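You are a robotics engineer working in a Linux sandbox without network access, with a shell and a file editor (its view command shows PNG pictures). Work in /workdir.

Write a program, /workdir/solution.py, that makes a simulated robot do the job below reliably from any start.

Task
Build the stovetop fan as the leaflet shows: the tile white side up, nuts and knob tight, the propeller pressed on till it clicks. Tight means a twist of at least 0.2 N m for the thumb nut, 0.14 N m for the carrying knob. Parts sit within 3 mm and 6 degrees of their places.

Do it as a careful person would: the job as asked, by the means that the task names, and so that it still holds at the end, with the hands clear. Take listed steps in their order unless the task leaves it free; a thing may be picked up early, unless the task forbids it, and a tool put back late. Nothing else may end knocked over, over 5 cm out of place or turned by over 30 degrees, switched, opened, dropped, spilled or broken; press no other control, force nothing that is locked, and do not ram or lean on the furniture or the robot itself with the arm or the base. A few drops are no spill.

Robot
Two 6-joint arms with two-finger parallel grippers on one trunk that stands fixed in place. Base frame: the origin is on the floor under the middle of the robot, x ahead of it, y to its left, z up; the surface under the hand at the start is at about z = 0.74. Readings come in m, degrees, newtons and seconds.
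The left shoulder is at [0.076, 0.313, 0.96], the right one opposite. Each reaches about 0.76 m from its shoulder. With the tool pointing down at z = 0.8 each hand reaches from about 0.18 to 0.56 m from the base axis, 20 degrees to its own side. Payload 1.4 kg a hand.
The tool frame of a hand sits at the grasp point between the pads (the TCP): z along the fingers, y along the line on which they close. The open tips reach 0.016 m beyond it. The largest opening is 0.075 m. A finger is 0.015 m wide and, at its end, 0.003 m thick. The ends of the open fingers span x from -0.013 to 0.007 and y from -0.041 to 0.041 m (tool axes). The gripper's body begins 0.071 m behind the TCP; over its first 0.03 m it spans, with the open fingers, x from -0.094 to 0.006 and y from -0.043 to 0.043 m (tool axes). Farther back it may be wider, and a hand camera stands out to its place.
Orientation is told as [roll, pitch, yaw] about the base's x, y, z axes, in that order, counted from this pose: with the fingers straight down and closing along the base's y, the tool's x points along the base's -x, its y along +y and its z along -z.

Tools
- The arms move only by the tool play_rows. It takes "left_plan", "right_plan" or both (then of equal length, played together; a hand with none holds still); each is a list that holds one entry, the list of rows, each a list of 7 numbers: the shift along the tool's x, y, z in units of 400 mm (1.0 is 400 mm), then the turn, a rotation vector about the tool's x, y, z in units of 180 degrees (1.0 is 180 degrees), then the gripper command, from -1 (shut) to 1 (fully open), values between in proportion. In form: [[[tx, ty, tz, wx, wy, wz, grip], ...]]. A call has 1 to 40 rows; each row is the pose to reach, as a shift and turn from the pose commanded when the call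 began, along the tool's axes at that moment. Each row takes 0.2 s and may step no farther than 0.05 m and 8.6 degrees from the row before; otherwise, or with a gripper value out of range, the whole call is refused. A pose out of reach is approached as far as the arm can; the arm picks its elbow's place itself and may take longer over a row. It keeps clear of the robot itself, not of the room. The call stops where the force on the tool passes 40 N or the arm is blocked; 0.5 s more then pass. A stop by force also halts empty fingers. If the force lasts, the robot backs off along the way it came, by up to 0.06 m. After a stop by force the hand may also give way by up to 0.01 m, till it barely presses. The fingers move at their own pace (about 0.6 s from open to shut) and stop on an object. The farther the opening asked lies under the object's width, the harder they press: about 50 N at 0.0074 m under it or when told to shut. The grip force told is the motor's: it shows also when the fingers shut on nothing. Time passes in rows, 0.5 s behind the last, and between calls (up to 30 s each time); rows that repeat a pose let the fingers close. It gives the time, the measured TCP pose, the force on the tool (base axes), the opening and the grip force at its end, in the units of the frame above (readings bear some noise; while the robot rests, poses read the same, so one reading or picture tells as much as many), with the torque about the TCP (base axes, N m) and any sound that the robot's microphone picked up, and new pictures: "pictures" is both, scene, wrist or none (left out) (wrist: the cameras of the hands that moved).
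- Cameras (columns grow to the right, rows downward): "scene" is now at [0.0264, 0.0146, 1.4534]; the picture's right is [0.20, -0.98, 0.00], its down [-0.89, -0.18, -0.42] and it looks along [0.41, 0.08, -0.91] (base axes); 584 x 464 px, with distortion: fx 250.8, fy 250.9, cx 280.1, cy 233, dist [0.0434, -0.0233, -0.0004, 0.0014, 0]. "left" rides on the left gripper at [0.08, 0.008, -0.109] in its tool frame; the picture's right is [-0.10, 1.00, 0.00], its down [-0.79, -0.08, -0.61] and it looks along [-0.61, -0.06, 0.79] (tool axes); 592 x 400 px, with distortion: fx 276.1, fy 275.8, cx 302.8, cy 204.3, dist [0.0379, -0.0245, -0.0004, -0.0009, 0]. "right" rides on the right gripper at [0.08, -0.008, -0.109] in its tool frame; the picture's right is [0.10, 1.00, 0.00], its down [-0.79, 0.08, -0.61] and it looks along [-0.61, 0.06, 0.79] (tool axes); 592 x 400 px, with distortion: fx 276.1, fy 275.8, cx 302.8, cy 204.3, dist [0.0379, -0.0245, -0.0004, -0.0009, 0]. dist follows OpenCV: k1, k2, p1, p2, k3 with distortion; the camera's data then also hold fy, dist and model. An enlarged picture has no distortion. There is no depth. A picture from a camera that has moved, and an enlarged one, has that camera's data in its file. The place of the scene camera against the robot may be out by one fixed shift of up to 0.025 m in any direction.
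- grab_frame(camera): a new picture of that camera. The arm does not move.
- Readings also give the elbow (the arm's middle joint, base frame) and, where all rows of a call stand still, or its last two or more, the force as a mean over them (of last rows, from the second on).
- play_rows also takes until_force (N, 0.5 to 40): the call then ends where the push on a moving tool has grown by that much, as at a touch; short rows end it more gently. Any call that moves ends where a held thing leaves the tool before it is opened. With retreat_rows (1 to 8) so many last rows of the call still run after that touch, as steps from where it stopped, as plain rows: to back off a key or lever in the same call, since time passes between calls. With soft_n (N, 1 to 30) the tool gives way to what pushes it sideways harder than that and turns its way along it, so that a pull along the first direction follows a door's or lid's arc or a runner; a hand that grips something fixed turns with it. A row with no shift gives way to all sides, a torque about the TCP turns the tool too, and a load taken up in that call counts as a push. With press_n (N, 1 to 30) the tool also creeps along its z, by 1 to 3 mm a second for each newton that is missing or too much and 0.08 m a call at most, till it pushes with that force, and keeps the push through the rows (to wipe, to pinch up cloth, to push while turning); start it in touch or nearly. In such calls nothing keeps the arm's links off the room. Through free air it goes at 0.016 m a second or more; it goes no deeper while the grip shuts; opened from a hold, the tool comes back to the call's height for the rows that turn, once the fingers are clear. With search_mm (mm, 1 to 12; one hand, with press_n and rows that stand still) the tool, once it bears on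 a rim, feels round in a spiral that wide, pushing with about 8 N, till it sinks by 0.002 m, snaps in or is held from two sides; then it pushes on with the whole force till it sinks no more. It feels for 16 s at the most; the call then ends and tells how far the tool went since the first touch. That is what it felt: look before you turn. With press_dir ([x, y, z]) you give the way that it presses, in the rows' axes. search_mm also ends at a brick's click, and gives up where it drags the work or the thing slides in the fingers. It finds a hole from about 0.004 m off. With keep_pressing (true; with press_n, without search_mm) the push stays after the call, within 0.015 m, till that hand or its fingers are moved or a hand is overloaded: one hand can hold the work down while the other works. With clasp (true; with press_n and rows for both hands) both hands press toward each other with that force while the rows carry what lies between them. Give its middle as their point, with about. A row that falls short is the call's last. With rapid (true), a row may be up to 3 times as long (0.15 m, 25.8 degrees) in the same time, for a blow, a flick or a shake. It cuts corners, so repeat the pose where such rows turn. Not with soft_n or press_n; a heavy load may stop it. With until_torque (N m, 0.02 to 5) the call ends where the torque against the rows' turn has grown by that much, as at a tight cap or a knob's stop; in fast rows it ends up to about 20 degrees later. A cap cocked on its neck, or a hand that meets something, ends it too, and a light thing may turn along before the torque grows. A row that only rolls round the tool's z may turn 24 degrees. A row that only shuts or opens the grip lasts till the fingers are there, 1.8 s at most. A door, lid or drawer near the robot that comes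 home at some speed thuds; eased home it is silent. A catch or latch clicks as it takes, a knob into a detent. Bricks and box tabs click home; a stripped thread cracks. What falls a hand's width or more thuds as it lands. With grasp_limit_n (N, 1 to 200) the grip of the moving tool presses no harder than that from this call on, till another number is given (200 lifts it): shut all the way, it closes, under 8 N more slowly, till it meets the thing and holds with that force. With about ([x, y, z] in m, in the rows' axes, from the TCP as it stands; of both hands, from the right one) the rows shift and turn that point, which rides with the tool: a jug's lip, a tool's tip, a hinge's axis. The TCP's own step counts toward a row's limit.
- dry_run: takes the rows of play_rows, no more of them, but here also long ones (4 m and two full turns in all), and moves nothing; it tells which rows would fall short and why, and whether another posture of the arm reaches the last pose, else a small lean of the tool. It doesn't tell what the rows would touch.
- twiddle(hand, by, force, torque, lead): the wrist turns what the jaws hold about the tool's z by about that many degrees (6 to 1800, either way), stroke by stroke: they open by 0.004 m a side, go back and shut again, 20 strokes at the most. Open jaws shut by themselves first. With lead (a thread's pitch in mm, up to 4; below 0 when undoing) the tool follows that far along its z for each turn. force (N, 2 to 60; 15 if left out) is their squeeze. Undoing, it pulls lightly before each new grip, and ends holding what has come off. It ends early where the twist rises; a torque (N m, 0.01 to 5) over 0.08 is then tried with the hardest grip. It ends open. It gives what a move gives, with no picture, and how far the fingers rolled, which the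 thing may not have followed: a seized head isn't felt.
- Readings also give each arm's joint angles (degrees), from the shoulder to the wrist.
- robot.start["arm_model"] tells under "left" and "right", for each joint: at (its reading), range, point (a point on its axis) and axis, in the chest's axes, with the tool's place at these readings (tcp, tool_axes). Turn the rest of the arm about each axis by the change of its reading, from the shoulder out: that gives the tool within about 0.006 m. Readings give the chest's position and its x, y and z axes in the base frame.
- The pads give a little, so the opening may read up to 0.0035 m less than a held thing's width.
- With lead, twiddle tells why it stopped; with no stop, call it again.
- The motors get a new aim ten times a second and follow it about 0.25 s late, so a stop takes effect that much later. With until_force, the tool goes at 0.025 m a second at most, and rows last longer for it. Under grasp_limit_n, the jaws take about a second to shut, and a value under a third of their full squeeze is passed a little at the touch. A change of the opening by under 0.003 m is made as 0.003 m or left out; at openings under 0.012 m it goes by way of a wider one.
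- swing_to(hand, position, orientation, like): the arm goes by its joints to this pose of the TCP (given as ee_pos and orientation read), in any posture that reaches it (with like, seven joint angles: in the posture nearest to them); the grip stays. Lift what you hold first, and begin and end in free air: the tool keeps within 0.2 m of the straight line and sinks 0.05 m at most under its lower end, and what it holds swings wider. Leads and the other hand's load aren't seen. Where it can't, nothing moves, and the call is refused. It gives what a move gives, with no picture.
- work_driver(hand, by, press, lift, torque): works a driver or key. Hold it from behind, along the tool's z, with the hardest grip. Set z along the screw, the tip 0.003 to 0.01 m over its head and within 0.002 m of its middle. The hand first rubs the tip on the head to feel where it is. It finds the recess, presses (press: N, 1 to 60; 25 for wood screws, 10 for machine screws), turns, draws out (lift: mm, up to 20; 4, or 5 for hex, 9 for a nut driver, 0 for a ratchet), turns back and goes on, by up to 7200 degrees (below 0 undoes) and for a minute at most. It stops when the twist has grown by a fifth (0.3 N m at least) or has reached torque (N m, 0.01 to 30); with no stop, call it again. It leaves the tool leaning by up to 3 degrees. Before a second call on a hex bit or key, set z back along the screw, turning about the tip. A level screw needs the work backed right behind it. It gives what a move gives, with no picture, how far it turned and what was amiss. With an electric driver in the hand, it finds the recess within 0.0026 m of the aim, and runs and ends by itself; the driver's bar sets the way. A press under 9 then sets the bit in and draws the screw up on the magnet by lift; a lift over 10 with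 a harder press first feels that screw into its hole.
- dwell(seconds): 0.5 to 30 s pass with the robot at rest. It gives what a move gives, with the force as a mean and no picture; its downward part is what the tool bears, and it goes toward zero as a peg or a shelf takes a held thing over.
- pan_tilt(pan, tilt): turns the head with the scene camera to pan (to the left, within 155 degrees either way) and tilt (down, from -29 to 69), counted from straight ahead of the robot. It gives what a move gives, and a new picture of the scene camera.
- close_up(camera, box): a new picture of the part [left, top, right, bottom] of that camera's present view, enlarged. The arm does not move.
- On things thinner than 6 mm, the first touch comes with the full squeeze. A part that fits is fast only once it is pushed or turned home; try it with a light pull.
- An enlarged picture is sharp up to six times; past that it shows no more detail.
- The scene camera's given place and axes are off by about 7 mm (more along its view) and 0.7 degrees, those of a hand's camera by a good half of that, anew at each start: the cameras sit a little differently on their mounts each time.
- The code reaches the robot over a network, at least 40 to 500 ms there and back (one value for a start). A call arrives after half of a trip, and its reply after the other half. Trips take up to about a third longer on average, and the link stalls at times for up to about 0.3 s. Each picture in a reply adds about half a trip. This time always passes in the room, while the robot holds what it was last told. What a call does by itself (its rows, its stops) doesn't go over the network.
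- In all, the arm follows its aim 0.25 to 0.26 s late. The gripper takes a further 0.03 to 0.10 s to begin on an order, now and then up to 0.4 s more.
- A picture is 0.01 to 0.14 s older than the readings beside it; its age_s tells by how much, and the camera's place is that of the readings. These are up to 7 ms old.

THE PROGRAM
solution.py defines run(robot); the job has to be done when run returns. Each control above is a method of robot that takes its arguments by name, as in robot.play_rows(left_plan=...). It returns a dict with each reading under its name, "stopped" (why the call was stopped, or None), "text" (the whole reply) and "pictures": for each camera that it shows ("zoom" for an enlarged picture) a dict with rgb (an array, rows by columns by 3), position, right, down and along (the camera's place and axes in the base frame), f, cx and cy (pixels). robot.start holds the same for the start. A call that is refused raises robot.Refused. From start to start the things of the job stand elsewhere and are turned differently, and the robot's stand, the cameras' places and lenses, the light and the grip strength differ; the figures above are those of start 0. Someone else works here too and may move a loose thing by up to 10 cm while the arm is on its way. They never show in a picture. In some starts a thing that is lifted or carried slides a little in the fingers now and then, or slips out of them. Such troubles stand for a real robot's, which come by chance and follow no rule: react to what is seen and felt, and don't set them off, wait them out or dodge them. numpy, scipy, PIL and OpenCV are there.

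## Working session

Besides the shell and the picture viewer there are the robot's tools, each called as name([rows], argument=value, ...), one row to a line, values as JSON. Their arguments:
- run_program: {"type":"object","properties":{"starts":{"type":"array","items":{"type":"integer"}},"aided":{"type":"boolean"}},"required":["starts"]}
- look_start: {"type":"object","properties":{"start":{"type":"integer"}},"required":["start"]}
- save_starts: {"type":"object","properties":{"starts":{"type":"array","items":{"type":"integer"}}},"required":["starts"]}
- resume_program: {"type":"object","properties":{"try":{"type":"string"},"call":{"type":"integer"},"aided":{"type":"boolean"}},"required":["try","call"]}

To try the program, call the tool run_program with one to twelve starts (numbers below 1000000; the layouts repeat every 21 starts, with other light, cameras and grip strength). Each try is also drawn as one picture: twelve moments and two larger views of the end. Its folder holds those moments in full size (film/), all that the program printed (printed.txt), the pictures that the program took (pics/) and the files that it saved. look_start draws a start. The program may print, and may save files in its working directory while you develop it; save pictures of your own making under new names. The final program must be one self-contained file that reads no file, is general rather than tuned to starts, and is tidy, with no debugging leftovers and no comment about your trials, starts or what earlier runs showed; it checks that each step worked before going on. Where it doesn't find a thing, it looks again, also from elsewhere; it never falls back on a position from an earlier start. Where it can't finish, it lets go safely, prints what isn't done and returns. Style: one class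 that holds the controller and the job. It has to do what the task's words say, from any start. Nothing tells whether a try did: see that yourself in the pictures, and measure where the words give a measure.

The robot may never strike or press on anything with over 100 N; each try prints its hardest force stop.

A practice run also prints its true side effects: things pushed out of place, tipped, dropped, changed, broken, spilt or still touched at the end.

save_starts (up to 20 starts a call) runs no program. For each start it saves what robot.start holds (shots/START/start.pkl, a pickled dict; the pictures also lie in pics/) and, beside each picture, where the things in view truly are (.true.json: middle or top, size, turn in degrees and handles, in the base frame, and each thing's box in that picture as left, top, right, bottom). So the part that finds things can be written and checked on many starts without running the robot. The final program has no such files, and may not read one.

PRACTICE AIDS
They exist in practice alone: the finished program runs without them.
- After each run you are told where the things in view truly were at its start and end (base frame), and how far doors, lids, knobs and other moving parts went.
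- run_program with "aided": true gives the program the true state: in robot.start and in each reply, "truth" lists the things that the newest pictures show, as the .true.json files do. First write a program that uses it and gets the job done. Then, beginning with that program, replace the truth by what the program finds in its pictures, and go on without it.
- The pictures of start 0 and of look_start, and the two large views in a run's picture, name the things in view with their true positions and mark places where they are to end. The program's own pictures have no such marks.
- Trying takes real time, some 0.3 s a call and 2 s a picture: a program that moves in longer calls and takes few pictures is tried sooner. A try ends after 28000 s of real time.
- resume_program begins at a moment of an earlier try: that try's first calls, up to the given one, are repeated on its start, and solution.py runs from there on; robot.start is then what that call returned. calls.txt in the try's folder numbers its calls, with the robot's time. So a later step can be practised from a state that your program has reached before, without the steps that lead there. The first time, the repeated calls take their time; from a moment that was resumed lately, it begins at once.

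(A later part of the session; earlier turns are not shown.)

```bash
cd /workdir; cat src/k_motion.py src/l_looking.py
```

```text
SEEN = .45    # the share of a part's edges that must be found
SITES = {"right": standing(300, 70, -15), "left": standing(300, -70, 195)}    # the fan is built facing one arm
SPOTS = np.array([(x, y) for x in range(260, 541, 40) for y in range(-480, 481, 40)
                  if 270 < np.hypot(x - 60, abs(y) - 300) < 545], float)    # where parts may be put down
DOUBTS = np.r_[np.tile([1.5, 1.5, 1.5, 2.5, 2.5, 4], 2), 15, 15, 15, .5, .5, .5]
THREAD, PITCH = 6.0, 1.0    # how far over its seat a nut or the knob meets the thread, and how far a turn takes it
SWEEP_STEP = 5
RESISTING = .21    # N m: above the twist that the wrist reads on a free thread
PRESS = 12.0    # N: what keeps the fan from turning on the table
TILTS = (0, 10, 20, 30, 35, 40, 45, 50, 55)


class Setback(Exception):
    """A move or a look did not work out."""


class FanBuilder:
    """Holds the controller and the job."""

    def __init__(self, robot):
        self.robot = robot
        self.random = np.random.default_rng(0)
        self.arms = {side: SimpleNamespace(side=side, offsets=np.zeros(6), opening=OPEN, load=None,
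                                           sag=np.zeros(6), moves=np.full(6, 2), strain=np.zeros(6)) for side in SIDES}
        self.note(robot.start)
        self.cameras = {name: make_picture(raw) for name, raw in robot.start["pictures"].items()}
        for side, arm in self.arms.items():
            arm.aim = arm.q
            arm.mount = arm.told_mount = inv(read_pose(robot.start, side)) @ self.cameras[side]["pose"]
        self.head_error, self.head_doubt = np.eye(4), 20
        self.views, self.places, self.seats = [], [], {}
        self.parts = [SimpleNamespace(name=name, kind=kind, shape=kind.shape, pose=None, hand=None, fitted=False)
                      for name, kind in KINDS.items() for _ in range(2 if name in ("spacer", "nut") else 1)]
        self.foot = self.parts[0]
        self.clutter = [np.array([[0, 0, 1, -TABLE - 120]])]

    # ------------------------------------------------------------ moving

    def call(self, tool, **arguments):
        reply = getattr(self.robot, tool)(**arguments)
        self.note(reply)
        return reply

    def note(self, reply):
        for side, arm in self.arms.items():
            if side + "_ee_pos" in reply:
                arm.q = inverse(side, read_pose(reply, side))
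                arm.width = reply[side + "_width"] * 1000
                arm.force, arm.torque = np.array(reply[side + "_ft_force"]), np.array(reply[side + "_wrist_torque"])

    def tool(self, arm, q=None):
        """Where the tool truly is at these joint readings."""
        q = arm.q if q is None else q
        return forward(arm.side, q + arm.offsets)

    def joints(self, arm, pose):
        """The joint readings at which the tool is truly at this pose."""
        return inverse(arm.side, pose) - arm.offsets

    def rows(self, arm, aims, openings):
        back = inv(forward(arm.side, arm.aim))
        return [[*map(float, to_twist(back @ forward(arm.side, aim)) / np.repeat([400, 180], 3)), opening / OPEN * 2 - 1]
                for aim, opening in zip(aims, openings)]

    def send(self, arm, aims, openings=None, **options):
        """Commands these joint angles, one set a row. Gives the reason if the arm was stopped."""
        openings = [arm.opening] * len(aims) if openings is None else openings
        for k in range(0, len(aims), 40):
            plan = {arm.side + "_plan": [self.rows(arm, aims[k:k + 40], openings[k:k + 40])]}
            reply = self.call("play_rows", **plan, **options)
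            arm.aim, arm.opening = aims[k:k + 40][-1], openings[k:k + 40][-1]
            if any("out of reach" in name for name in reply):
                self.anchor(arm)
                return "out of reach"
            if reply["stopped"]:
                arm.aim = arm.q
                return reply["stopped"]
        return None

    def insist(self, arm, aims, openings=None):
        reason = self.send(arm, aims, openings)
        if reason:
            raise Setback(f"the {arm.side} arm was stopped: {reason}")

    def lead(self, arm, path, pace, last=None, aim=None):
        """The aims that take the joints along a path in spite of their friction and sag."""
        def steps(a, b, share):
            twist = to_twist(inv(forward(arm.side, a)) @ forward(arm.side, b))
            size = max(np.linalg.norm(twist[:3]) / 40, np.linalg.norm(twist[3:]) / 7, np.abs(b - a).max() / 6)
            return int(size / share) + 1

        last, aims = (arm.q, [arm.aim]) if last is None else (last, [aim])
        for q in path:
            ahead = PLAY * np.sign(q - last) * (np.abs(q - last) > .02) - arm.sag + arm.strain
            for aim in within_limits(np.linspace(last, q, steps(last, q, pace) + 1)[1:] + ahead):
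                aims += list(np.linspace(aims[-1], aim, steps(aims[-1], aim, 1) + 1)[1:])
            last = q
        return aims[1:]

    def follow(self, arm, path, pace=.7, free=True):
        """Moves along a path of joint angles. What a move in free air ends off tells the sag."""
        before, aims = [arm.q, *path][-2], self.lead(arm, path, pace)
        self.insist(arm, aims + [aims[-1]] * 2 + [within_limits(path[-1] - arm.sag + arm.strain)])
        moved = (np.abs(path[-1] - before) > .2) & free & (joint_margin(path[-1]) > 2) & (path[-1][2] > 55)
        arm.moves = arm.moves + moved
        arm.sag = np.clip(arm.sag + (arm.q - path[-1]) * moved / np.clip(arm.moves, 1, 4), -3.5, 3.5)

    def line(self, arm, start, goal):
        twist = to_twist(inv(start) @ goal)
        count = int(max(np.linalg.norm(twist[:3]) / 15, np.linalg.norm(twist[3:]) / 8)) + 1
        return [self.joints(arm, blend(start, goal, (k + 1) / count)) for k in range(count)]

    def slide(self, arm, goal, pace=.4, free=True):
        """Moves the tool along a straight line."""
        self.follow(arm, self.line(arm, self.tool(arm), goal), pace, free)

    def nudge(self, arm, goal, point, weights, free=True):
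        """A small correction with those joints that do more good than their scatter does harm. The
        weights tell how much shifts and turns at that point of the tool matter, in the base's axes."""
        now = self.tool(arm) @ shift(*point)
        axes = weights @ np.kron(np.eye(2), now[:3, :3])
        error = axes @ to_twist(inv(now) @ goal @ shift(*point))
        effect = axes @ jacobian(arm.side, arm.q + arm.offsets, point)
        choices = []
        for used in list(map(np.array, itertools.product((False, True), repeat=6)))[1:]:
            step = np.linalg.lstsq(effect * used, error, rcond=None)[0] * used
            choices.append((np.sum((error - effect @ step) ** 2) + np.sum((effect * used * SCATTER) ** 2), step))
        self.follow(arm, [arm.q + min(choices, key=lambda choice: choice[0])[1]], .4, free)

    def bear(self, arm, force, point):
        """From its next move on, the arm aims beyond its path so as to push with that force at a point of its tool."""
        levers = jacobian(arm.side, arm.q + arm.offsets, point)[:3].T * 180 / np.pi / 1000
        arm.strain = levers @ (force @ self.tool(arm)[:3, :3]) / STIFFNESS

    def grip(self, arm, opening):
        self.send(arm, [arm.aim], [opening])

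    def ease(self, arm):
        """Takes the strain off the arm."""
        arm.strain = np.zeros(6)
        self.send(arm, self.lead(arm, [arm.q], 1))

    def let_go(self, arm, opening):
        self.ease(arm)
        self.grip(arm, opening)

    def obstacles(self, without=(), margin=0, arm=None):
        """The table and, grown by the margin, what stands on it; for an arm, also the other hand."""
        solids = [*TRUNK["solids"], *self.clutter]
        for part in self.parts:
            if part.pose is not None and part.hand is None and not any(part is other for other in without):
                solids += [planes @ inv(part.pose) for planes in part.shape["solids"]]
        if arm is not None:
            solids += moved(gripper_shape(self.other(arm).width), self.tool(self.other(arm)))["solids"]
        return pack([TABLE_TOP] + [planes - [0, 0, 0, margin] for planes in solids])

    def other(self, arm):
        return self.arms["left" if arm.side == "right" else "right"]

    def balls(self, arm):
        balls = gripper_balls(max(arm.width, arm.opening))
        return balls if arm.load is None else np.r_[balls, part_balls(arm.load.shape, arm.load.in_hand)]

    def room(self, arm, q, balls, obstacles):
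        return clearance(arm_balls(arm.side, q + arm.offsets, balls), obstacles)

    def route(self, arm, start, goal):
        """Joint angles by way of which the arm gets from start to goal without touching anything."""
        balls, obstacles = self.balls(arm), self.obstacles(arm=arm)
        ends = [self.room(arm, q, balls, obstacles) - 2 for q in (start, goal)]

        def is_free(path, spare):
            for a, b in zip(path, path[1:]):
                for q in np.linspace(a, b, int(np.abs(b - a).max() / 2.5) + 2):
                    needed = min(spare, *(room + spare / 50 * np.abs(q - end).max()
                                          for room, end in zip(ends, (start, goal))))
                    if joint_margin(q) < -3 or self.room(arm, q, balls, obstacles) < needed:
                        return False
            return True

        for attempt in range(300):
            vias = []
            for end in (start, goal):
                up, back = self.random.random(2) * min(250, 6 * attempt)
                tool = forward(arm.side, end)
                inward = unit((shoulder(arm.side) - tool[:3, 3]) * [1, 1, 0])
                vias.append(np.clip(inverse(arm.side, shift(*Z * up + inward * back / 2) @ tool), LOWEST, HIGHEST))
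            if attempt > 60 and attempt % 2:
                vias.insert(1, np.clip(np.mean(vias, 0) + self.random.normal(0, 20, 6), LOWEST, HIGHEST))
            if is_free([start, *vias, goal], np.interp(attempt, (80, 250), (22, 5))):
                return [*vias, goal] if attempt else [goal]
        raise Setback(f"the {arm.side} arm finds no free way")

    def travel(self, arm, goal):
        self.follow(arm, self.route(arm, arm.q, self.joints(arm, goal)), .5 if arm.load else .8)

    def anchor(self, arm):
        """In free air: commands the present pose anew, so that the command is known again."""
        pose = forward(arm.side, arm.q)
        orientation = Rotation.from_matrix((pose @ DOWN)[:3, :3]).as_euler("xyz", degrees=True)
        arm.aim = arm.q
        try:
            self.call("swing_to", hand=arm.side, position=list(pose[:3, 3] / 1000), orientation=list(orientation))
        except self.robot.Refused:
            pass

    def park(self, arm):
        sign = SIDES[arm.side]
        goal = shift(170, 490 * sign, 950) @ pointing(60 * sign, 10)
        if np.abs(self.joints(arm, goal) - arm.q).max() > 8:
            self.travel(arm, goal)
    # ------------------------------------------------------------ looking

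    def camera(self, name):
        """That camera's whole view as it is now, without a new picture."""
        if name == "scene":
            return dict(self.cameras[name], pose=self.cameras[name]["pose"] @ self.head_error)
        return dict(self.cameras[name], pose=self.tool(self.arms[name]) @ self.arms[name].mount)

    def zoom(self, name, points, margin):
        """An enlarged picture of these points and of a margin round them."""
        view = self.camera(name)
        pixels, depth = project(view, points)
        size, spare = view["size"], (margin * view["f"] / depth)[:, None]
        low, high = np.clip((pixels - spare).min(0), 0, size), np.clip((pixels + spare).max(0), 0, size)
        half = size * np.clip(np.max((high - low) / size), 1 / 6, .98) / 2
        middle = np.clip((low + high) / 2, half, size - half)
        reply = self.call("close_up", camera=name, box=[int(v) for v in (*(middle - half), *(middle + half))])
        picture = make_picture(reply["pictures"]["zoom"])
        if name in self.arms:
            self.arms[name].q = inverse(name, picture["pose"] @ inv(self.arms[name].told_mount))
        return dict(picture, pose=self.camera(name)["pose"])

    def blockers(self, without=()):
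        """The solids that may hide something."""
        solids = TRUNK["solids"][:1]
        for arm in self.arms.values():
            solids += moved(gripper_shape(arm.width), self.tool(arm))["solids"][:-1]
        for part in self.parts:
            if part.pose is not None and not any(part is other for other in without):
                pose = part.pose if part.hand is None else self.tool(part.hand) @ part.in_hand
                solids += [planes @ inv(pose) for planes in part.shape["solids"]]
        return solids

    def find_mount(self, arm):
        """Finds where the hand's camera truly sits from the outline of the fingers."""
        for azimuth in (0, -30, 30):
            self.travel(arm, shift(200, 300 * SIDES[arm.side], 950) @ pointing(azimuth, 10))
            self.grip(arm, 50)
            outline, tool = finger_outline(arm.width), self.tool(arm)
            picture = self.zoom(arm.side, apply(tool, outline["point"]), 10)
            guesses = [tool @ shift(*arm.mount[:3, 2] * depth) for depth in range(-18, 19, 6)]
            pose, quality = search_pose(outline, guesses, [picture], leeway([8, 8, 8, .15, .15, .15]), reach=12)
            if quality > .6:
                arm.mount = inv(pose) @ picture["pose"]
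                return
        raise Setback(f"the {arm.side} camera does not show the fingers")

    def viewpoint(self, arm, point, swing, tilt, nearest):
        """A free pose from which the hand's camera looks at the point, or None."""
        balls, obstacles = self.balls(arm), self.obstacles(arm=arm)
        azimuth = heading(point - shoulder(arm.side)) + swing
        for distance, more in itertools.product(np.arange(nearest, 420, 30), (0, 10, 20, 30)):
            pose = shift(*point) @ pointing(azimuth, tilt + more) @ shift(*-apply(arm.mount, [0, 0, distance]))
            q = self.joints(arm, pose)
            if joint_margin(q) > 2 and self.room(arm, q, balls, obstacles) > 30:
                return pose
        return None

    def survey(self):
        """Parks the arms and finds the loose parts and the leaflet with the scene camera."""
        for arm in self.arms.values():
            self.park(arm)
        corners = [[[x + dx, y + dy, TABLE] for dx in (0, 340) for dy in (0, 320)]
                   for x in (200, 540) for y in range(-640, 640, 320)]
        chart = table_map([self.zoom("scene", np.array(points), 8) for points in corners])
        eye = self.camera("scene")["pose"][:3, 3]
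        allowed = cv2.fillConvexPoly(np.zeros(chart.shape[:2], np.uint8), largest_patch(chart[..., 0] < .1), 1)
        sheet = largest_patch((chart[..., 0] > .12) & (chart[..., 2] > .2) & (allowed > 0))
        self.clutter = []
        if cv2.contourArea(sheet) > 100 ** 2:
            cv2.fillConvexPoly(allowed, sheet, 0)
            self.clutter = leaflet_solids(MAP_CORNER - sheet[:, ::-1])
        allowed = cv2.erode(allowed, np.ones((9, 9)))
        for part in self.parts:
            part.pose = part.pose if part.fitted else None
        for part in self.parts:
            if not part.fitted:
                part.pose = self.spot(part, chart, allowed, eye)
            if part.pose is not None:
                outline = cv2.convexHull(map_pixels(apply(part.pose, part.shape["point"]), eye))
                cover = cv2.fillConvexPoly(np.zeros_like(allowed), outline, 1)
                allowed[cv2.dilate(cover, np.ones((7, 7))) > 0] = 0

    def spot(self, part, chart, allowed, eye):
        """Tries the likeliest patches of the map for the part: gives its pose, or None."""
        kind, best = part.kind, (.42, None)
        for point, _ in colour_spots(chart, allowed, kind.colour, kind.spread, kind.size, 4):
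            point = eye + (point - eye) * (TABLE + kind.middle[2] - eye[2]) / (point[2] - eye[2])
            picture = self.zoom("scene", point[None], kind.size + 20)
            guesses = [shift(*point) @ turn(Z, yaw) @ shift(*-kind.middle)
                       for yaw in np.arange(0, max(kind.period, 1), 8 if kind.size > 50 else 12)]
            pose, quality = search_pose(part.shape, guesses, [picture], leeway([50, 50, self.head_doubt, .5, .5, 10]),
                                        self.blockers([part]), reach=8 + kind.size / 4, tries=8, level=TABLE)
            best = max(best, (quality, pose), key=lambda fit: fit[0])
            if quality > .66:
                break
        return best[1]

    def sight(self, part, name, reach, stiffness=None):
        """Looks at a standing part and notes its pose. Gives the picture if the part showed in it."""
        picture = self.zoom(name, apply(part.pose, part.shape["point"]), reach + 3)
        stiffness = leeway([30, 30, 2.5, .7, .7, 10 if part.kind.period else .01]) if stiffness is None else stiffness
        yaws = np.linspace(-1, 1, 2 * int(reach / 8) + 1) * reach / 3 if part.kind.period and reach >= 8 else [0]
        guesses = [part.pose @ turn(Z, yaw) for yaw in yaws]
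        pose, quality = search_pose(part.shape, guesses, [picture], stiffness, self.blockers([part]), reach, 5,
                                    part.pose[2, 3])
        if quality < SEEN:
            return None
        part.pose = pose
        return picture

    def find_front(self, block):
        """Only its pocket tells the block's front from its back: looks for that till it is sure."""
        arms = sorted(self.arms.values(), key=lambda arm: np.linalg.norm(block.pose[:3, 3] - shoulder(arm.side)))
        evidence = 0
        for arm, swing in itertools.product(arms, (0, -40, 40)):
            tool = self.viewpoint(arm, apply(block.pose, block.kind.middle), swing, 10, 200)
            if tool is not None and abs(evidence) < 8:
                self.park(self.other(arm))
                self.travel(arm, tool)
                picture = self.sight(block, arm.side, 22)
                if picture is None:
                    raise Setback("the block is not where it was")
                for sign, yaw in ((1, 0), (-1, 180)):
                    evidence += sign * pocket_evidence(block.shape, block.pose @ turn(Z, yaw), picture, self.blockers([block]))
        block.pose = block.pose @ turn(Z, 180 * (evidence < 0))

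    def calibrate(self):
        """Looks at the foot with all cameras, and works out by how much the joint readings and the
        scene camera's given pose are off."""
        foot, place = self.foot, len(self.places)
        free = leeway([50, 50, 50, 5, 5, 10])
        if self.sight(foot, "scene", 15, leeway([50, 50, 50, 1, 1, 10])):
            self.views.append((place, None, self.cameras["scene"]["pose"], inv(self.camera("scene")["pose"]) @ foot.pose))
        self.places.append(foot.pose[:, :])
        self.adjust()
        for arm in self.arms.values():
            seen = 0
            for swing, tilt in ((0, 0), (-40, 0), (40, 0), (0, 25), (-30, 20), (30, 20)):
                pose = self.viewpoint(arm, apply(foot.pose, foot.kind.middle), swing, tilt, 240)
                if pose is None or seen >= (2 if place else 4):
                    continue
                self.travel(arm, pose)
                if self.sight(foot, arm.side, 12 if seen or place else 45, free):
                    self.views.append((place, arm, arm.q, inv(self.camera(arm.side)["pose"]) @ foot.pose))
                    self.adjust()
                    seen += 1
            self.park(arm)

    def adjust(self):
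        """Fits the joints' offsets, the scene camera's error and the foot's places to all views."""
        def unpack(values):
            self.arms["left"].offsets, self.arms["right"].offsets = values[:6], values[6:12]
            self.head_error = from_twist(values[12:18])
            return [standing(*place) for place in values[18:].reshape(-1, 3)]

        def misfit(values):
            places, misses = unpack(values), [values[:18] / DOUBTS]
            for place, arm, reading, seen in self.views:
                camera = reading @ self.head_error if arm is None else self.tool(arm, reading) @ arm.mount
                spread = [1.5, 1.5, 4, 1, 1, .4] if arm is None else [1, 1, 1, .35, .35, .3]
                misses.append(to_twist(inv(places[place]) @ camera @ seen) / spread)
            return np.concatenate(misses)

        guess = np.r_[np.zeros(18), np.ravel([[*pose[:2, 3], heading(pose[:3, 0])] for pose in self.places])]
        self.places = unpack(least_squares(misfit, guess, loss="soft_l1", f_scale=2).x)
        self.foot.pose, self.head_doubt = self.places[-1], 4
```

```bash
cd /workdir; cat src/m_handling.py src/n_fitting.py
```

```text
    # ------------------------------------------------------------ picking up and putting down

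    def efforts(self, part, pose, ways, spare, opening):
        """For those ways to grip the part that have room at this pose, how awkward they are."""
        on_fan = [self.foot] if pose[2, 3] > TABLE + 4 else []
        obstacles, balls, rated = self.obstacles([part, *on_fan], 7), gripper_balls(opening), {}
        near = pack([planes for shape, place in [(part.shape, pose), *[(fan.shape, fan.pose) for fan in on_fan]]
                     for planes in moved(shape, place)["solids"]])
        for way in ways:
            arm, hold = self.arms[way.side], pose @ grasp(part.kind, way)
            q = self.joints(arm, hold)
            margin = joint_margin(q)
            if margin > spare and joint_margin(self.joints(arm, backed(hold))) > 1:
                placed = arm_balls(arm.side, q + arm.offsets, balls)
                if clearance(placed, obstacles) > 1.5 and clearance(placed, near) > 1.5:
                    rated[way] = abs(way.tilt) + 2 * max(0, 20 - margin) + abs(q[5]) / 8 + abs(q[4] - 90) / 8
        return rated

    def usable(self, part, pose, ways, spare=4, choice=25, opening=None):
        """Those ways to grip the part that have room at this pose, the easiest first."""
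        rated = self.efforts(part, pose, ways, spare, opening or part.kind.opening)
        return [way for way in sorted(rated, key=rated.get) if rated[way] < min(rated.values()) + choice]

    def ways(self, part, tilts=TILTS, sides=SIDES):
        return [Way(side, azimuth, tilt) for side in sides for azimuth in part.kind.azimuths for tilt in tilts]

    def in_site(self, part, pose):
        """Whether the part would be in the way of the fan, or of the hand in front of it."""
        x, y, _ = apply(inv(SITES[self.front.side]) @ pose, part.shape["point"][::8]).T
        return bool(np.any((np.abs(x) < 100) & (y > -230) & (y < 95)))

    def is_vacant(self, part, pose):
        """Whether the part can stand at this pose, clear of the other parts and of the building site."""
        points = apply(pose, part.shape["point"][::8])[:, :2]
        if part is not self.foot and self.in_site(part, pose):
            return False
        others = [apply(other.pose, other.shape["point"][::8])[:, :2] for other in self.parts
                  if other is not part and other.pose is not None and other.hand is None]
        return all(cdist(points, other).min() > 35 for other in others)

    def plan_hop(self, part, is_goal, ways=None):
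        """A way to grip the part and a place to put it, from which it can be gripped as wanted, or at
        least more easily than now."""
        for spare in (4, 0):
            ways = ways or self.usable(part, resting(part.pose), self.ways(part), spare)
        ways = [way for side in SIDES for way in [way for way in ways if way.side == side][:4]]
        spots = sorted(SPOTS, key=lambda spot: np.linalg.norm(spot - part.pose[:2, 3]))
        best = (-np.inf, None, None)
        for spot, way in itertools.product(spots, ways):
            outward = heading(spot - shoulder(way.side)[:2]) - way.azimuth
            for swing in (0, -20, 20, -40, 40, -60, 60, -80, 80):
                pose = standing(*spot, outward + swing)
                if self.is_vacant(part, pose) and self.usable(part, pose, [way], 8):
                    if is_goal(pose):
                        return way, pose
                    score = self.random.random() * 30 - np.linalg.norm(spot - [400, 0]) / 5 + abs(swing) / 4
                    best = max(best, (score, way, pose), key=lambda choice: choice[0])
        if best[1] is None:
            raise Setback(f"no hand can take the {part.name}")
        return best[1:]

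    def fetch(self, part, wanted):
        """Gets the part into a hand in one of the wanted ways, with regrips on the table as needed."""
        if part.pose is None:
            raise Setback(f"the {part.name} is not to be seen")
        if part.name == "block":
            self.find_front(part)
        for _ in range(5):
            ways = self.usable(part, resting(part.pose), wanted, 8)
            if ways:
                self.pick(part, ways[0])
                return ways[0]
            way, pose = self.plan_hop(part, lambda pose: self.usable(part, pose, wanted, 14))
            self.pick(part, way)
            self.put(part, pose)
        raise Setback(f"the {part.name} does not come to lie as needed")

    def pick(self, part, way):
        arm, kind = self.arms[way.side], part.kind
        hold = grasp(kind, way)
        self.park(self.other(arm))
        self.grip(arm, kind.opening)
        self.travel(arm, shift(z=15) @ backed(part.pose @ hold))
        if not self.sight(part, arm.side, 22):
            raise Setback(f"the {part.name} is not where it was")
        self.slide(arm, backed(upright(part.pose) @ hold))
        if not self.sight(part, arm.side, 6):
            raise Setback(f"the {part.name} has gone")
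        self.slide(arm, upright(part.pose) @ hold, free=False)
        for attempt in range(8):
            if not self.sight(part, arm.side, 3):
                raise Setback(f"the {part.name} is not between the fingers")
            goal = upright(part.pose) @ hold
            miss = (apply(goal, kind.pad) - apply(self.tool(arm), kind.pad)) * [1, 1, 2]
            if np.linalg.norm(miss) < 1.8 + attempt / 5 + kind.size / 100:
                break
            self.nudge(arm, goal, kind.pad, np.diag([1, 1, 2, .7, .7, .7]), False)
        self.grip(arm, 0)
        part.in_hand, part.hold = centred(inv(self.tool(arm)) @ upright(part.pose), hold), hold
        part.hand, part.way, part.width, part.clarity, arm.load = arm, way, arm.width, .8, part
        self.inspect(arm)
        arm.bare_sag, arm.moves = arm.sag, np.full(6, 0 if kind.size > 50 else 2)
        self.slide(arm, shift(z=40) @ self.tool(arm) @ shift(z=-10))
        self.inspect(arm)

    def inspect(self, arm, picture=None):
        """Checks that the hand holds its part, and finds how it sits between the fingers."""
        part = arm.load
        if not -5 < arm.width - part.kind.width < 2.5:
            raise Setback(f"the fingers do not hold the {part.name}")
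        picture = picture or self.zoom(arm.side, apply(self.tool(arm) @ part.in_hand, part.shape["point"]), 6)
        pad = self.tool(arm) @ shift(*part.kind.pad)
        pose, expected = self.tool(arm) @ part.in_hand, self.tool(arm) @ centred(part.in_hand, part.hold)
        known = ([picture], leeway([4, .4, 4, .7, 4, 1], inv(pose) @ pad), self.blockers([part]))
        found, quality = fit_pose(part.shape, pose, *known, 1, expected)
        if quality < part.clarity - .1:
            guesses = [pad @ turn(Y, angle) @ inv(pad) @ pose for angle in range(-20, 21, 5)]
            other, merit = max(fit_pose(part.shape, pose, *known, 3, expected), search_pose(part.shape, guesses, *known),
                               key=lambda fit: fit[1])
            if merit > quality + .04:
                found, quality = other, merit
        if quality < SEEN:
            raise Setback(f"the {part.name} does not show between the fingers")
        part.in_hand, part.clarity = inv(self.tool(arm)) @ found, quality

    def put(self, part, pose):
        """Stands the held part on the table."""
        arm = part.hand
        self.travel(arm, shift(z=30) @ pose @ inv(part.in_hand))
        self.inspect(arm)
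        self.slide(arm, shift(z=6) @ pose @ inv(part.in_hand))
        self.slide(arm, shift(z=-4) @ pose @ inv(part.in_hand), .1, False)
        self.release(arm, part.kind.opening)
        part.pose = upright(part.pose, TABLE)
        self.withdraw(arm)
        if not self.sight(part, arm.side, 10):
            raise Setback(f"the {part.name} does not stand where it was put")

    def release(self, arm, opening):
        part = arm.load
        part.pose, part.hand, arm.load = self.tool(arm) @ part.in_hand, None, None
        arm.sag = arm.bare_sag
        self.let_go(arm, opening)

    def withdraw(self, arm):
        self.slide(arm, backed(self.tool(arm)))

    def choose_roles(self):
        """The fan will face that arm for which the foot needs no regrip, and which has its parts nearer."""
        def bother(side):
            wanted = self.usable(self.foot, SITES[side], self.ways(self.foot), 8, 100)
            across = [part.pose[1, 3] * SIDES[side] < 0 for part in self.parts
                      if part.name in ("thermometer", "motor", "propeller") and part.pose is not None]
            return sum(across) + 4 * (not self.usable(self.foot, self.foot.pose, wanted, 8))

        self.front = self.arms[min(SIDES, key=bother)]
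        self.rear = self.other(self.front)

    def set_up_foot(self):
        """Clears the building site and stands the foot on it."""
        site = SITES[self.front.side]
        for part in self.parts[1:]:
            if part.pose is not None and self.in_site(part, part.pose):
                way, pose = self.plan_hop(part, lambda pose: True)
                self.pick(part, way)
                self.put(part, pose)
        self.fetch(self.foot, self.usable(self.foot, site, self.ways(self.foot), 8, 100))
        self.put(self.foot, site)
        self.foot.fitted = True
    # ------------------------------------------------------------ fitting parts to the fan

    def look_at_fan(self, arm, point, reach=4, margin=36):
        """Finds the fan with the hand's camera, most exactly round this point of it."""
        fan = self.foot
        pictures = [self.zoom(arm.side, apply(fan.pose, fan.shape["point"]), reach + 3),
                    self.zoom(arm.side, apply(fan.pose, [point]), margin)]
        stiffness, blockers = leeway([20, 20, 5, 1, 1, 5]), self.blockers([fan])
        pose, quality = fit_pose(fan.shape, fan.pose, pictures, stiffness, blockers, min(reach, 4), upright(fan.pose))
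        if quality < SEEN or reach > 4:
            guesses = [upright(fan.pose) @ turn(Z, yaw) for yaw in range(-9, 10, 3)]
            pose, quality = search_pose(fan.shape, guesses, pictures, stiffness, blockers, 20)
        if quality < SEEN:
            raise Setback("the fan does not show")
        fan.pose = pose
        return pictures[1]

    def watch(self, arm, seat, reach=4):
        """Looks at the fan and at the held part. Gives the part's pose as seen from its seat."""
        part = arm.load
        point = apply(inv(self.foot.pose) @ self.tool(arm) @ part.in_hand, part.kind.middle * [1, 1, 0])
        if part.name == "block":
            self.inspect(arm)
            self.watch_across(arm, point, reach)
        else:
            picture = self.look_at_fan(arm, point, reach)
            self.inspect(arm, picture if part.kind.size < 50 else None)
        return inv(self.foot.pose @ seat) @ self.tool(arm) @ part.in_hand

    def post(self, viewer, point):
        """Sets a hand's camera where it sees the fan round this point from the side."""
        for swing, tilt in itertools.product((0, -20, 20), (30, 20, 10)):
            tool = self.viewpoint(viewer, apply(self.foot.pose, point), swing, tilt, 260)
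            if tool is not None:
                self.travel(viewer, tool)
                self.look_at_fan(viewer, point, 15)
                viewer.fan = self.foot.pose
                return
        raise Setback(f"the {viewer.side} camera finds no place to watch from")

    def watch_across(self, arm, point, reach):
        """The held part hides the fan from its own hand, so the other hand's camera looks at both."""
        fan, part, viewer = self.foot, arm.load, self.other(arm)
        held = self.tool(arm) @ part.in_hand
        guess, fan.pose = inv(fan.pose) @ held, viewer.fan
        known = ([self.look_at_fan(viewer, point, 2, 85)], leeway([8, 8, 8, 2, 2, 2]), self.blockers([part]))
        viewer.fan = fan.pose
        pose, quality = fit_pose(part.shape, fan.pose @ guess, *known)
        if quality < SEEN + .15 or reach > 4:
            pose, quality = search_pose(part.shape, [fan.pose @ guess], *known, 15)
        if quality < SEEN:
            raise Setback(f"the {part.name} does not show over the fan")
        fan.pose = held @ inv(pose) @ fan.pose

    def hand_for(self, arm, seat):
        """The tool's pose that has the held part at this place on the fan; a round part keeps its turn."""
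        part, goal = arm.load, self.foot.pose @ seat
        yaw = heading((inv(goal) @ self.tool(arm) @ part.in_hand)[:3, 0])
        return goal @ turn(Z, yaw - wrap(yaw, part.kind.period or 1e-3)) @ inv(part.in_hand)

    def stroke(self, arm):
        """How the held part's underside moves for a degree of the shoulder, which alone lowers it most surely."""
        point = arm.load.in_hand[:3, 3]
        return self.tool(arm)[:3, :3] @ jacobian(arm.side, arm.q + arm.offsets, point)[:3, 1]

    def line_up(self, arm, entry, exact):
        """Brings the held part just over the entry, so that a stroke of the shoulder takes it in."""
        for attempt in range(16):
            self.watch(arm, entry)
            slope = self.stroke(arm) / self.stroke(arm)[2]
            goal, point = shift(*slope * 4) @ self.hand_for(arm, entry), arm.load.in_hand[:3, 3]
            weights = np.diag([1, 1, .2, .5, .5, arm.load.kind.size / 100 if arm.load.kind.period else .05])
            weights[:2, 2] = -slope[:2]
            now = self.tool(arm) @ shift(*point)
            error = weights @ np.kron(np.eye(2), now[:3, :3]) @ to_twist(inv(now) @ goal @ shift(*point))
            if np.hypot(*error[:2]) < exact * (1 + attempt / 10) and np.abs(error[2:]).max() < .55 + attempt / 30:
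                return
            self.nudge(arm, goal, point, weights)
        raise Setback(f"the {arm.load.name} does not come to rest over its place")

    def sink(self, arm, entry, depth):
        """Lowers the held part by the shoulder, aiming a little beyond that depth. Gives how deep it got."""
        height = (inv(self.foot.pose @ entry) @ self.tool(arm) @ arm.load.in_hand)[2, 3]
        self.follow(arm, [arm.q + np.eye(6)[1] * (height + depth + 4) / -self.stroke(arm)[2]], .1, False)
        return -self.watch(arm, entry)[2, 3]

    def descend(self, arm, entry, depth, exact):
        """Lines the held part up over the entry and lowers it. Gives how deep it got."""
        self.slide(arm, shift(z=8) @ self.hand_for(arm, entry))
        self.line_up(arm, entry, exact)
        return self.sink(arm, entry, depth)

    def enter(self, arm, seat, rise, depth, exact):
        """Lowers the held part till it is that deep in what guides it to its seat."""
        entry = seat @ shift(z=rise)
        for aside in (0, 0, 1, -1, 0, 2, -2, 0):
            sight = inv(self.foot.pose)[:3, :3] @ self.camera(arm.side)["pose"][:3, 2]
            if self.descend(arm, shift(*unit(sight * [1, 1, 0]) * aside * 2 * exact) @ entry, depth, exact) > .6 * depth:
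                return
        raise Setback(f"the {arm.load.name} does not go in")

    def lean_in(self, part, seat, rise, tilts, nook=None):
        """For a seat that fits too closely for a straight drop: the part goes in with its near edge or
        corner first, is drawn into the nook there, and is then laid flat."""
        arm, half = self.bring(part, seat, rise, tilts), part.kind.width / 2
        nook = np.sign(apply(inv(self.foot.pose), shoulder(arm.side))) * [1, 1, 0] if nook is None else nook

        def cocked(off, up, angle=4.5):
            return seat @ shift(*nook * (half - off) + Z * up) @ turn(unit(np.cross(Z, nook)), angle) @ shift(*-nook * half)

        self.descend(arm, cocked(2.5, rise), rise, .9)
        for pull in range(4, 9):
            before = self.watch(arm, seat)[:3, 3] * nook
            self.slide(arm, self.hand_for(arm, cocked(-pull, -1)), .15, False)
            after = self.watch(arm, seat)[:3, 3] * nook
            if after[:2].min() > -.5 and np.max(after - before) < .5:
                break
        self.slide(arm, self.hand_for(arm, cocked(-2, -1, 0)), .2, False)
        self.release(arm, part.kind.width + 10)
        self.withdraw(arm)
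        return arm

    def slot_in(self, part, seat, rise, tilts):
        """For a pocket on a wall: the part slides down that wall under a light push, lower edge first."""
        arm, entry = self.bring(part, seat, rise, tilts), seat @ shift(z=rise) @ turn(X, 4)
        back = unit(apply(inv(self.foot.pose @ seat), shoulder(arm.side)) * [1, 1, 0])
        for _ in range(8):
            self.slide(arm, self.hand_for(arm, shift(*2.5 * back + 9 * Z) @ entry))
            self.line_up(arm, shift(*1.5 * back + 3 * Z) @ entry, 1.2)
            goal, point = self.tool(arm), part.in_hand[:3, 3]
            self.bear(arm, 2.3 * self.foot.pose[:3, 1], point)
            for _ in range(6):
                self.nudge(arm, goal, point, np.diag([1, 1, .3, 1, 1, 1]), False)
                aside = self.watch(arm, entry)[0, 3]
                goal = shift(*-aside * self.foot.pose[:3, 0]) @ self.tool(arm)
                if abs(aside) < .3:
                    break
            depth = self.sink(arm, entry, 6)
            self.ease(arm)
            if depth > 4:
                return self.settle(arm, seat, 2)
        raise Setback(f"the {part.name} does not go in")

    def settle(self, arm, seat, slack):
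        """Lowers the held part in its guide till it is within the slack of its seat, and lets it go."""
        for _ in range(4):
            if self.watch(arm, seat)[2, 3] < slack:
                break
            self.slide(arm, shift(z=-2) @ self.hand_for(arm, seat), .15, False)
        self.release(arm, arm.load.kind.width + 10)
        self.withdraw(arm)
        return arm

    def is_in_view(self, part, seat, eye):
        """Whether the fan leaves most of a part at this place in sight."""
        points = apply(seat, part.shape["point"][::4])
        return hidden(points, apply(inv(self.foot.pose), eye), self.foot.shape["solids"], -.5).mean() < .3

    def bring(self, part, seat, rise, tilts, sides=SIDES):
        """Fetches the part and holds it over its seat, in a way that has room there and lets the camera see it."""
        entry = seat @ shift(z=rise + 4)
        ways = [way for way in self.ways(part, tilts, sides) if self.is_in_view(
            part, entry, (self.foot.pose @ entry @ grasp(part.kind, way) @ self.arms[way.side].mount)[:3, 3])]
        wanted = {way._replace(azimuth=(way.azimuth - yaw) % 360): yaw
                  for way in self.usable(part, self.foot.pose @ seat, ways, 6, opening=part.kind.width + 8)[::-1]
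                  for yaw in range(0, 360, part.kind.period or part.kind.azimuths.step)}
        way = self.fetch(part, list(wanted))
        arm = part.hand
        self.travel(arm, self.foot.pose @ seat @ shift(z=rise + 25) @ turn(Z, wanted[way]) @ inv(part.in_hand))
        if part.name == "block":
            self.post(self.other(arm), apply(entry, [0, 0, 10]))
        self.watch(arm, seat, 15)
        return arm

    def insert(self, part, seat, rise, tilts, exact=.35, slack=1):
        arm = self.bring(part, seat, rise, tilts)
        self.enter(arm, seat, rise, min(rise, 5), exact)
        self.settle(arm, seat, slack)
        if part.name == "block":
            self.park(arm)
            arm = self.other(arm)
            self.foot.pose = arm.fan
        return arm

    def measure(self, arm, part, seat):
        """The pose of a part on the fan as seen from its seat, from two sides."""
        fan, point, views = self.foot, apply(seat, part.kind.middle), []
        for viewer, swing, tilt in [(arm, None, None), *itertools.product((arm, self.other(arm)), (0, -50, 50), (30, 10))]:
            tool = self.tool(arm) if swing is None else self.viewpoint(viewer, apply(fan.pose, point), swing, tilt, 170)
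            if tool is None or not self.is_in_view(part, seat, (tool @ viewer.mount)[:3, 3]):
                continue
            eye = apply(inv(fan.pose) @ tool, viewer.mount[:3, 3])
            if any(angle_between(eye - point, view["pose"][:3, 3] - point) < 35 for view in views):
                continue
            if swing is not None:
                self.travel(viewer, tool)
            picture = self.look_at_fan(viewer, point, 4 if swing is None else 15, part.kind.size / 2 + 16)
            views.append(dict(picture, pose=inv(fan.pose) @ picture["pose"]))
            if len(views) == 2:
                break
        pose, quality = fit_pose(part.shape, seat, views, leeway([3, 3, 3, 3, 3, 3]), fan.shape["solids"])
        if quality < SEEN:
            raise Setback(f"the {part.name} does not show in its place")
        return inv(seat) @ pose

    def confirm(self, arm, part, seat):
        """Checks that the part sits in its place, and counts it to the fan from now on."""
        fan = self.foot
        yaw = heading((inv(fan.pose @ seat) @ part.pose)[:3, 0])
        seat = seat @ turn(Z, yaw - wrap(yaw, part.kind.period or 1e-3))
        error = to_twist(self.measure(arm, part, seat))
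        part.pose = fan.pose @ seat @ from_twist(error)
        if np.linalg.norm(error[:3]) > 2.5 or np.hypot(*error[3:5]) > 4:
            raise Setback(f"the {part.name} does not sit in its place")
        self.seats[part.name] = seat @ standing(*error[[0, 1, 5]] / 2, 0)
        fan.shape = union(fan.shape, moved(part.shape, self.seats[part.name]))
        self.parts = [other for other in self.parts if other is not part]
```

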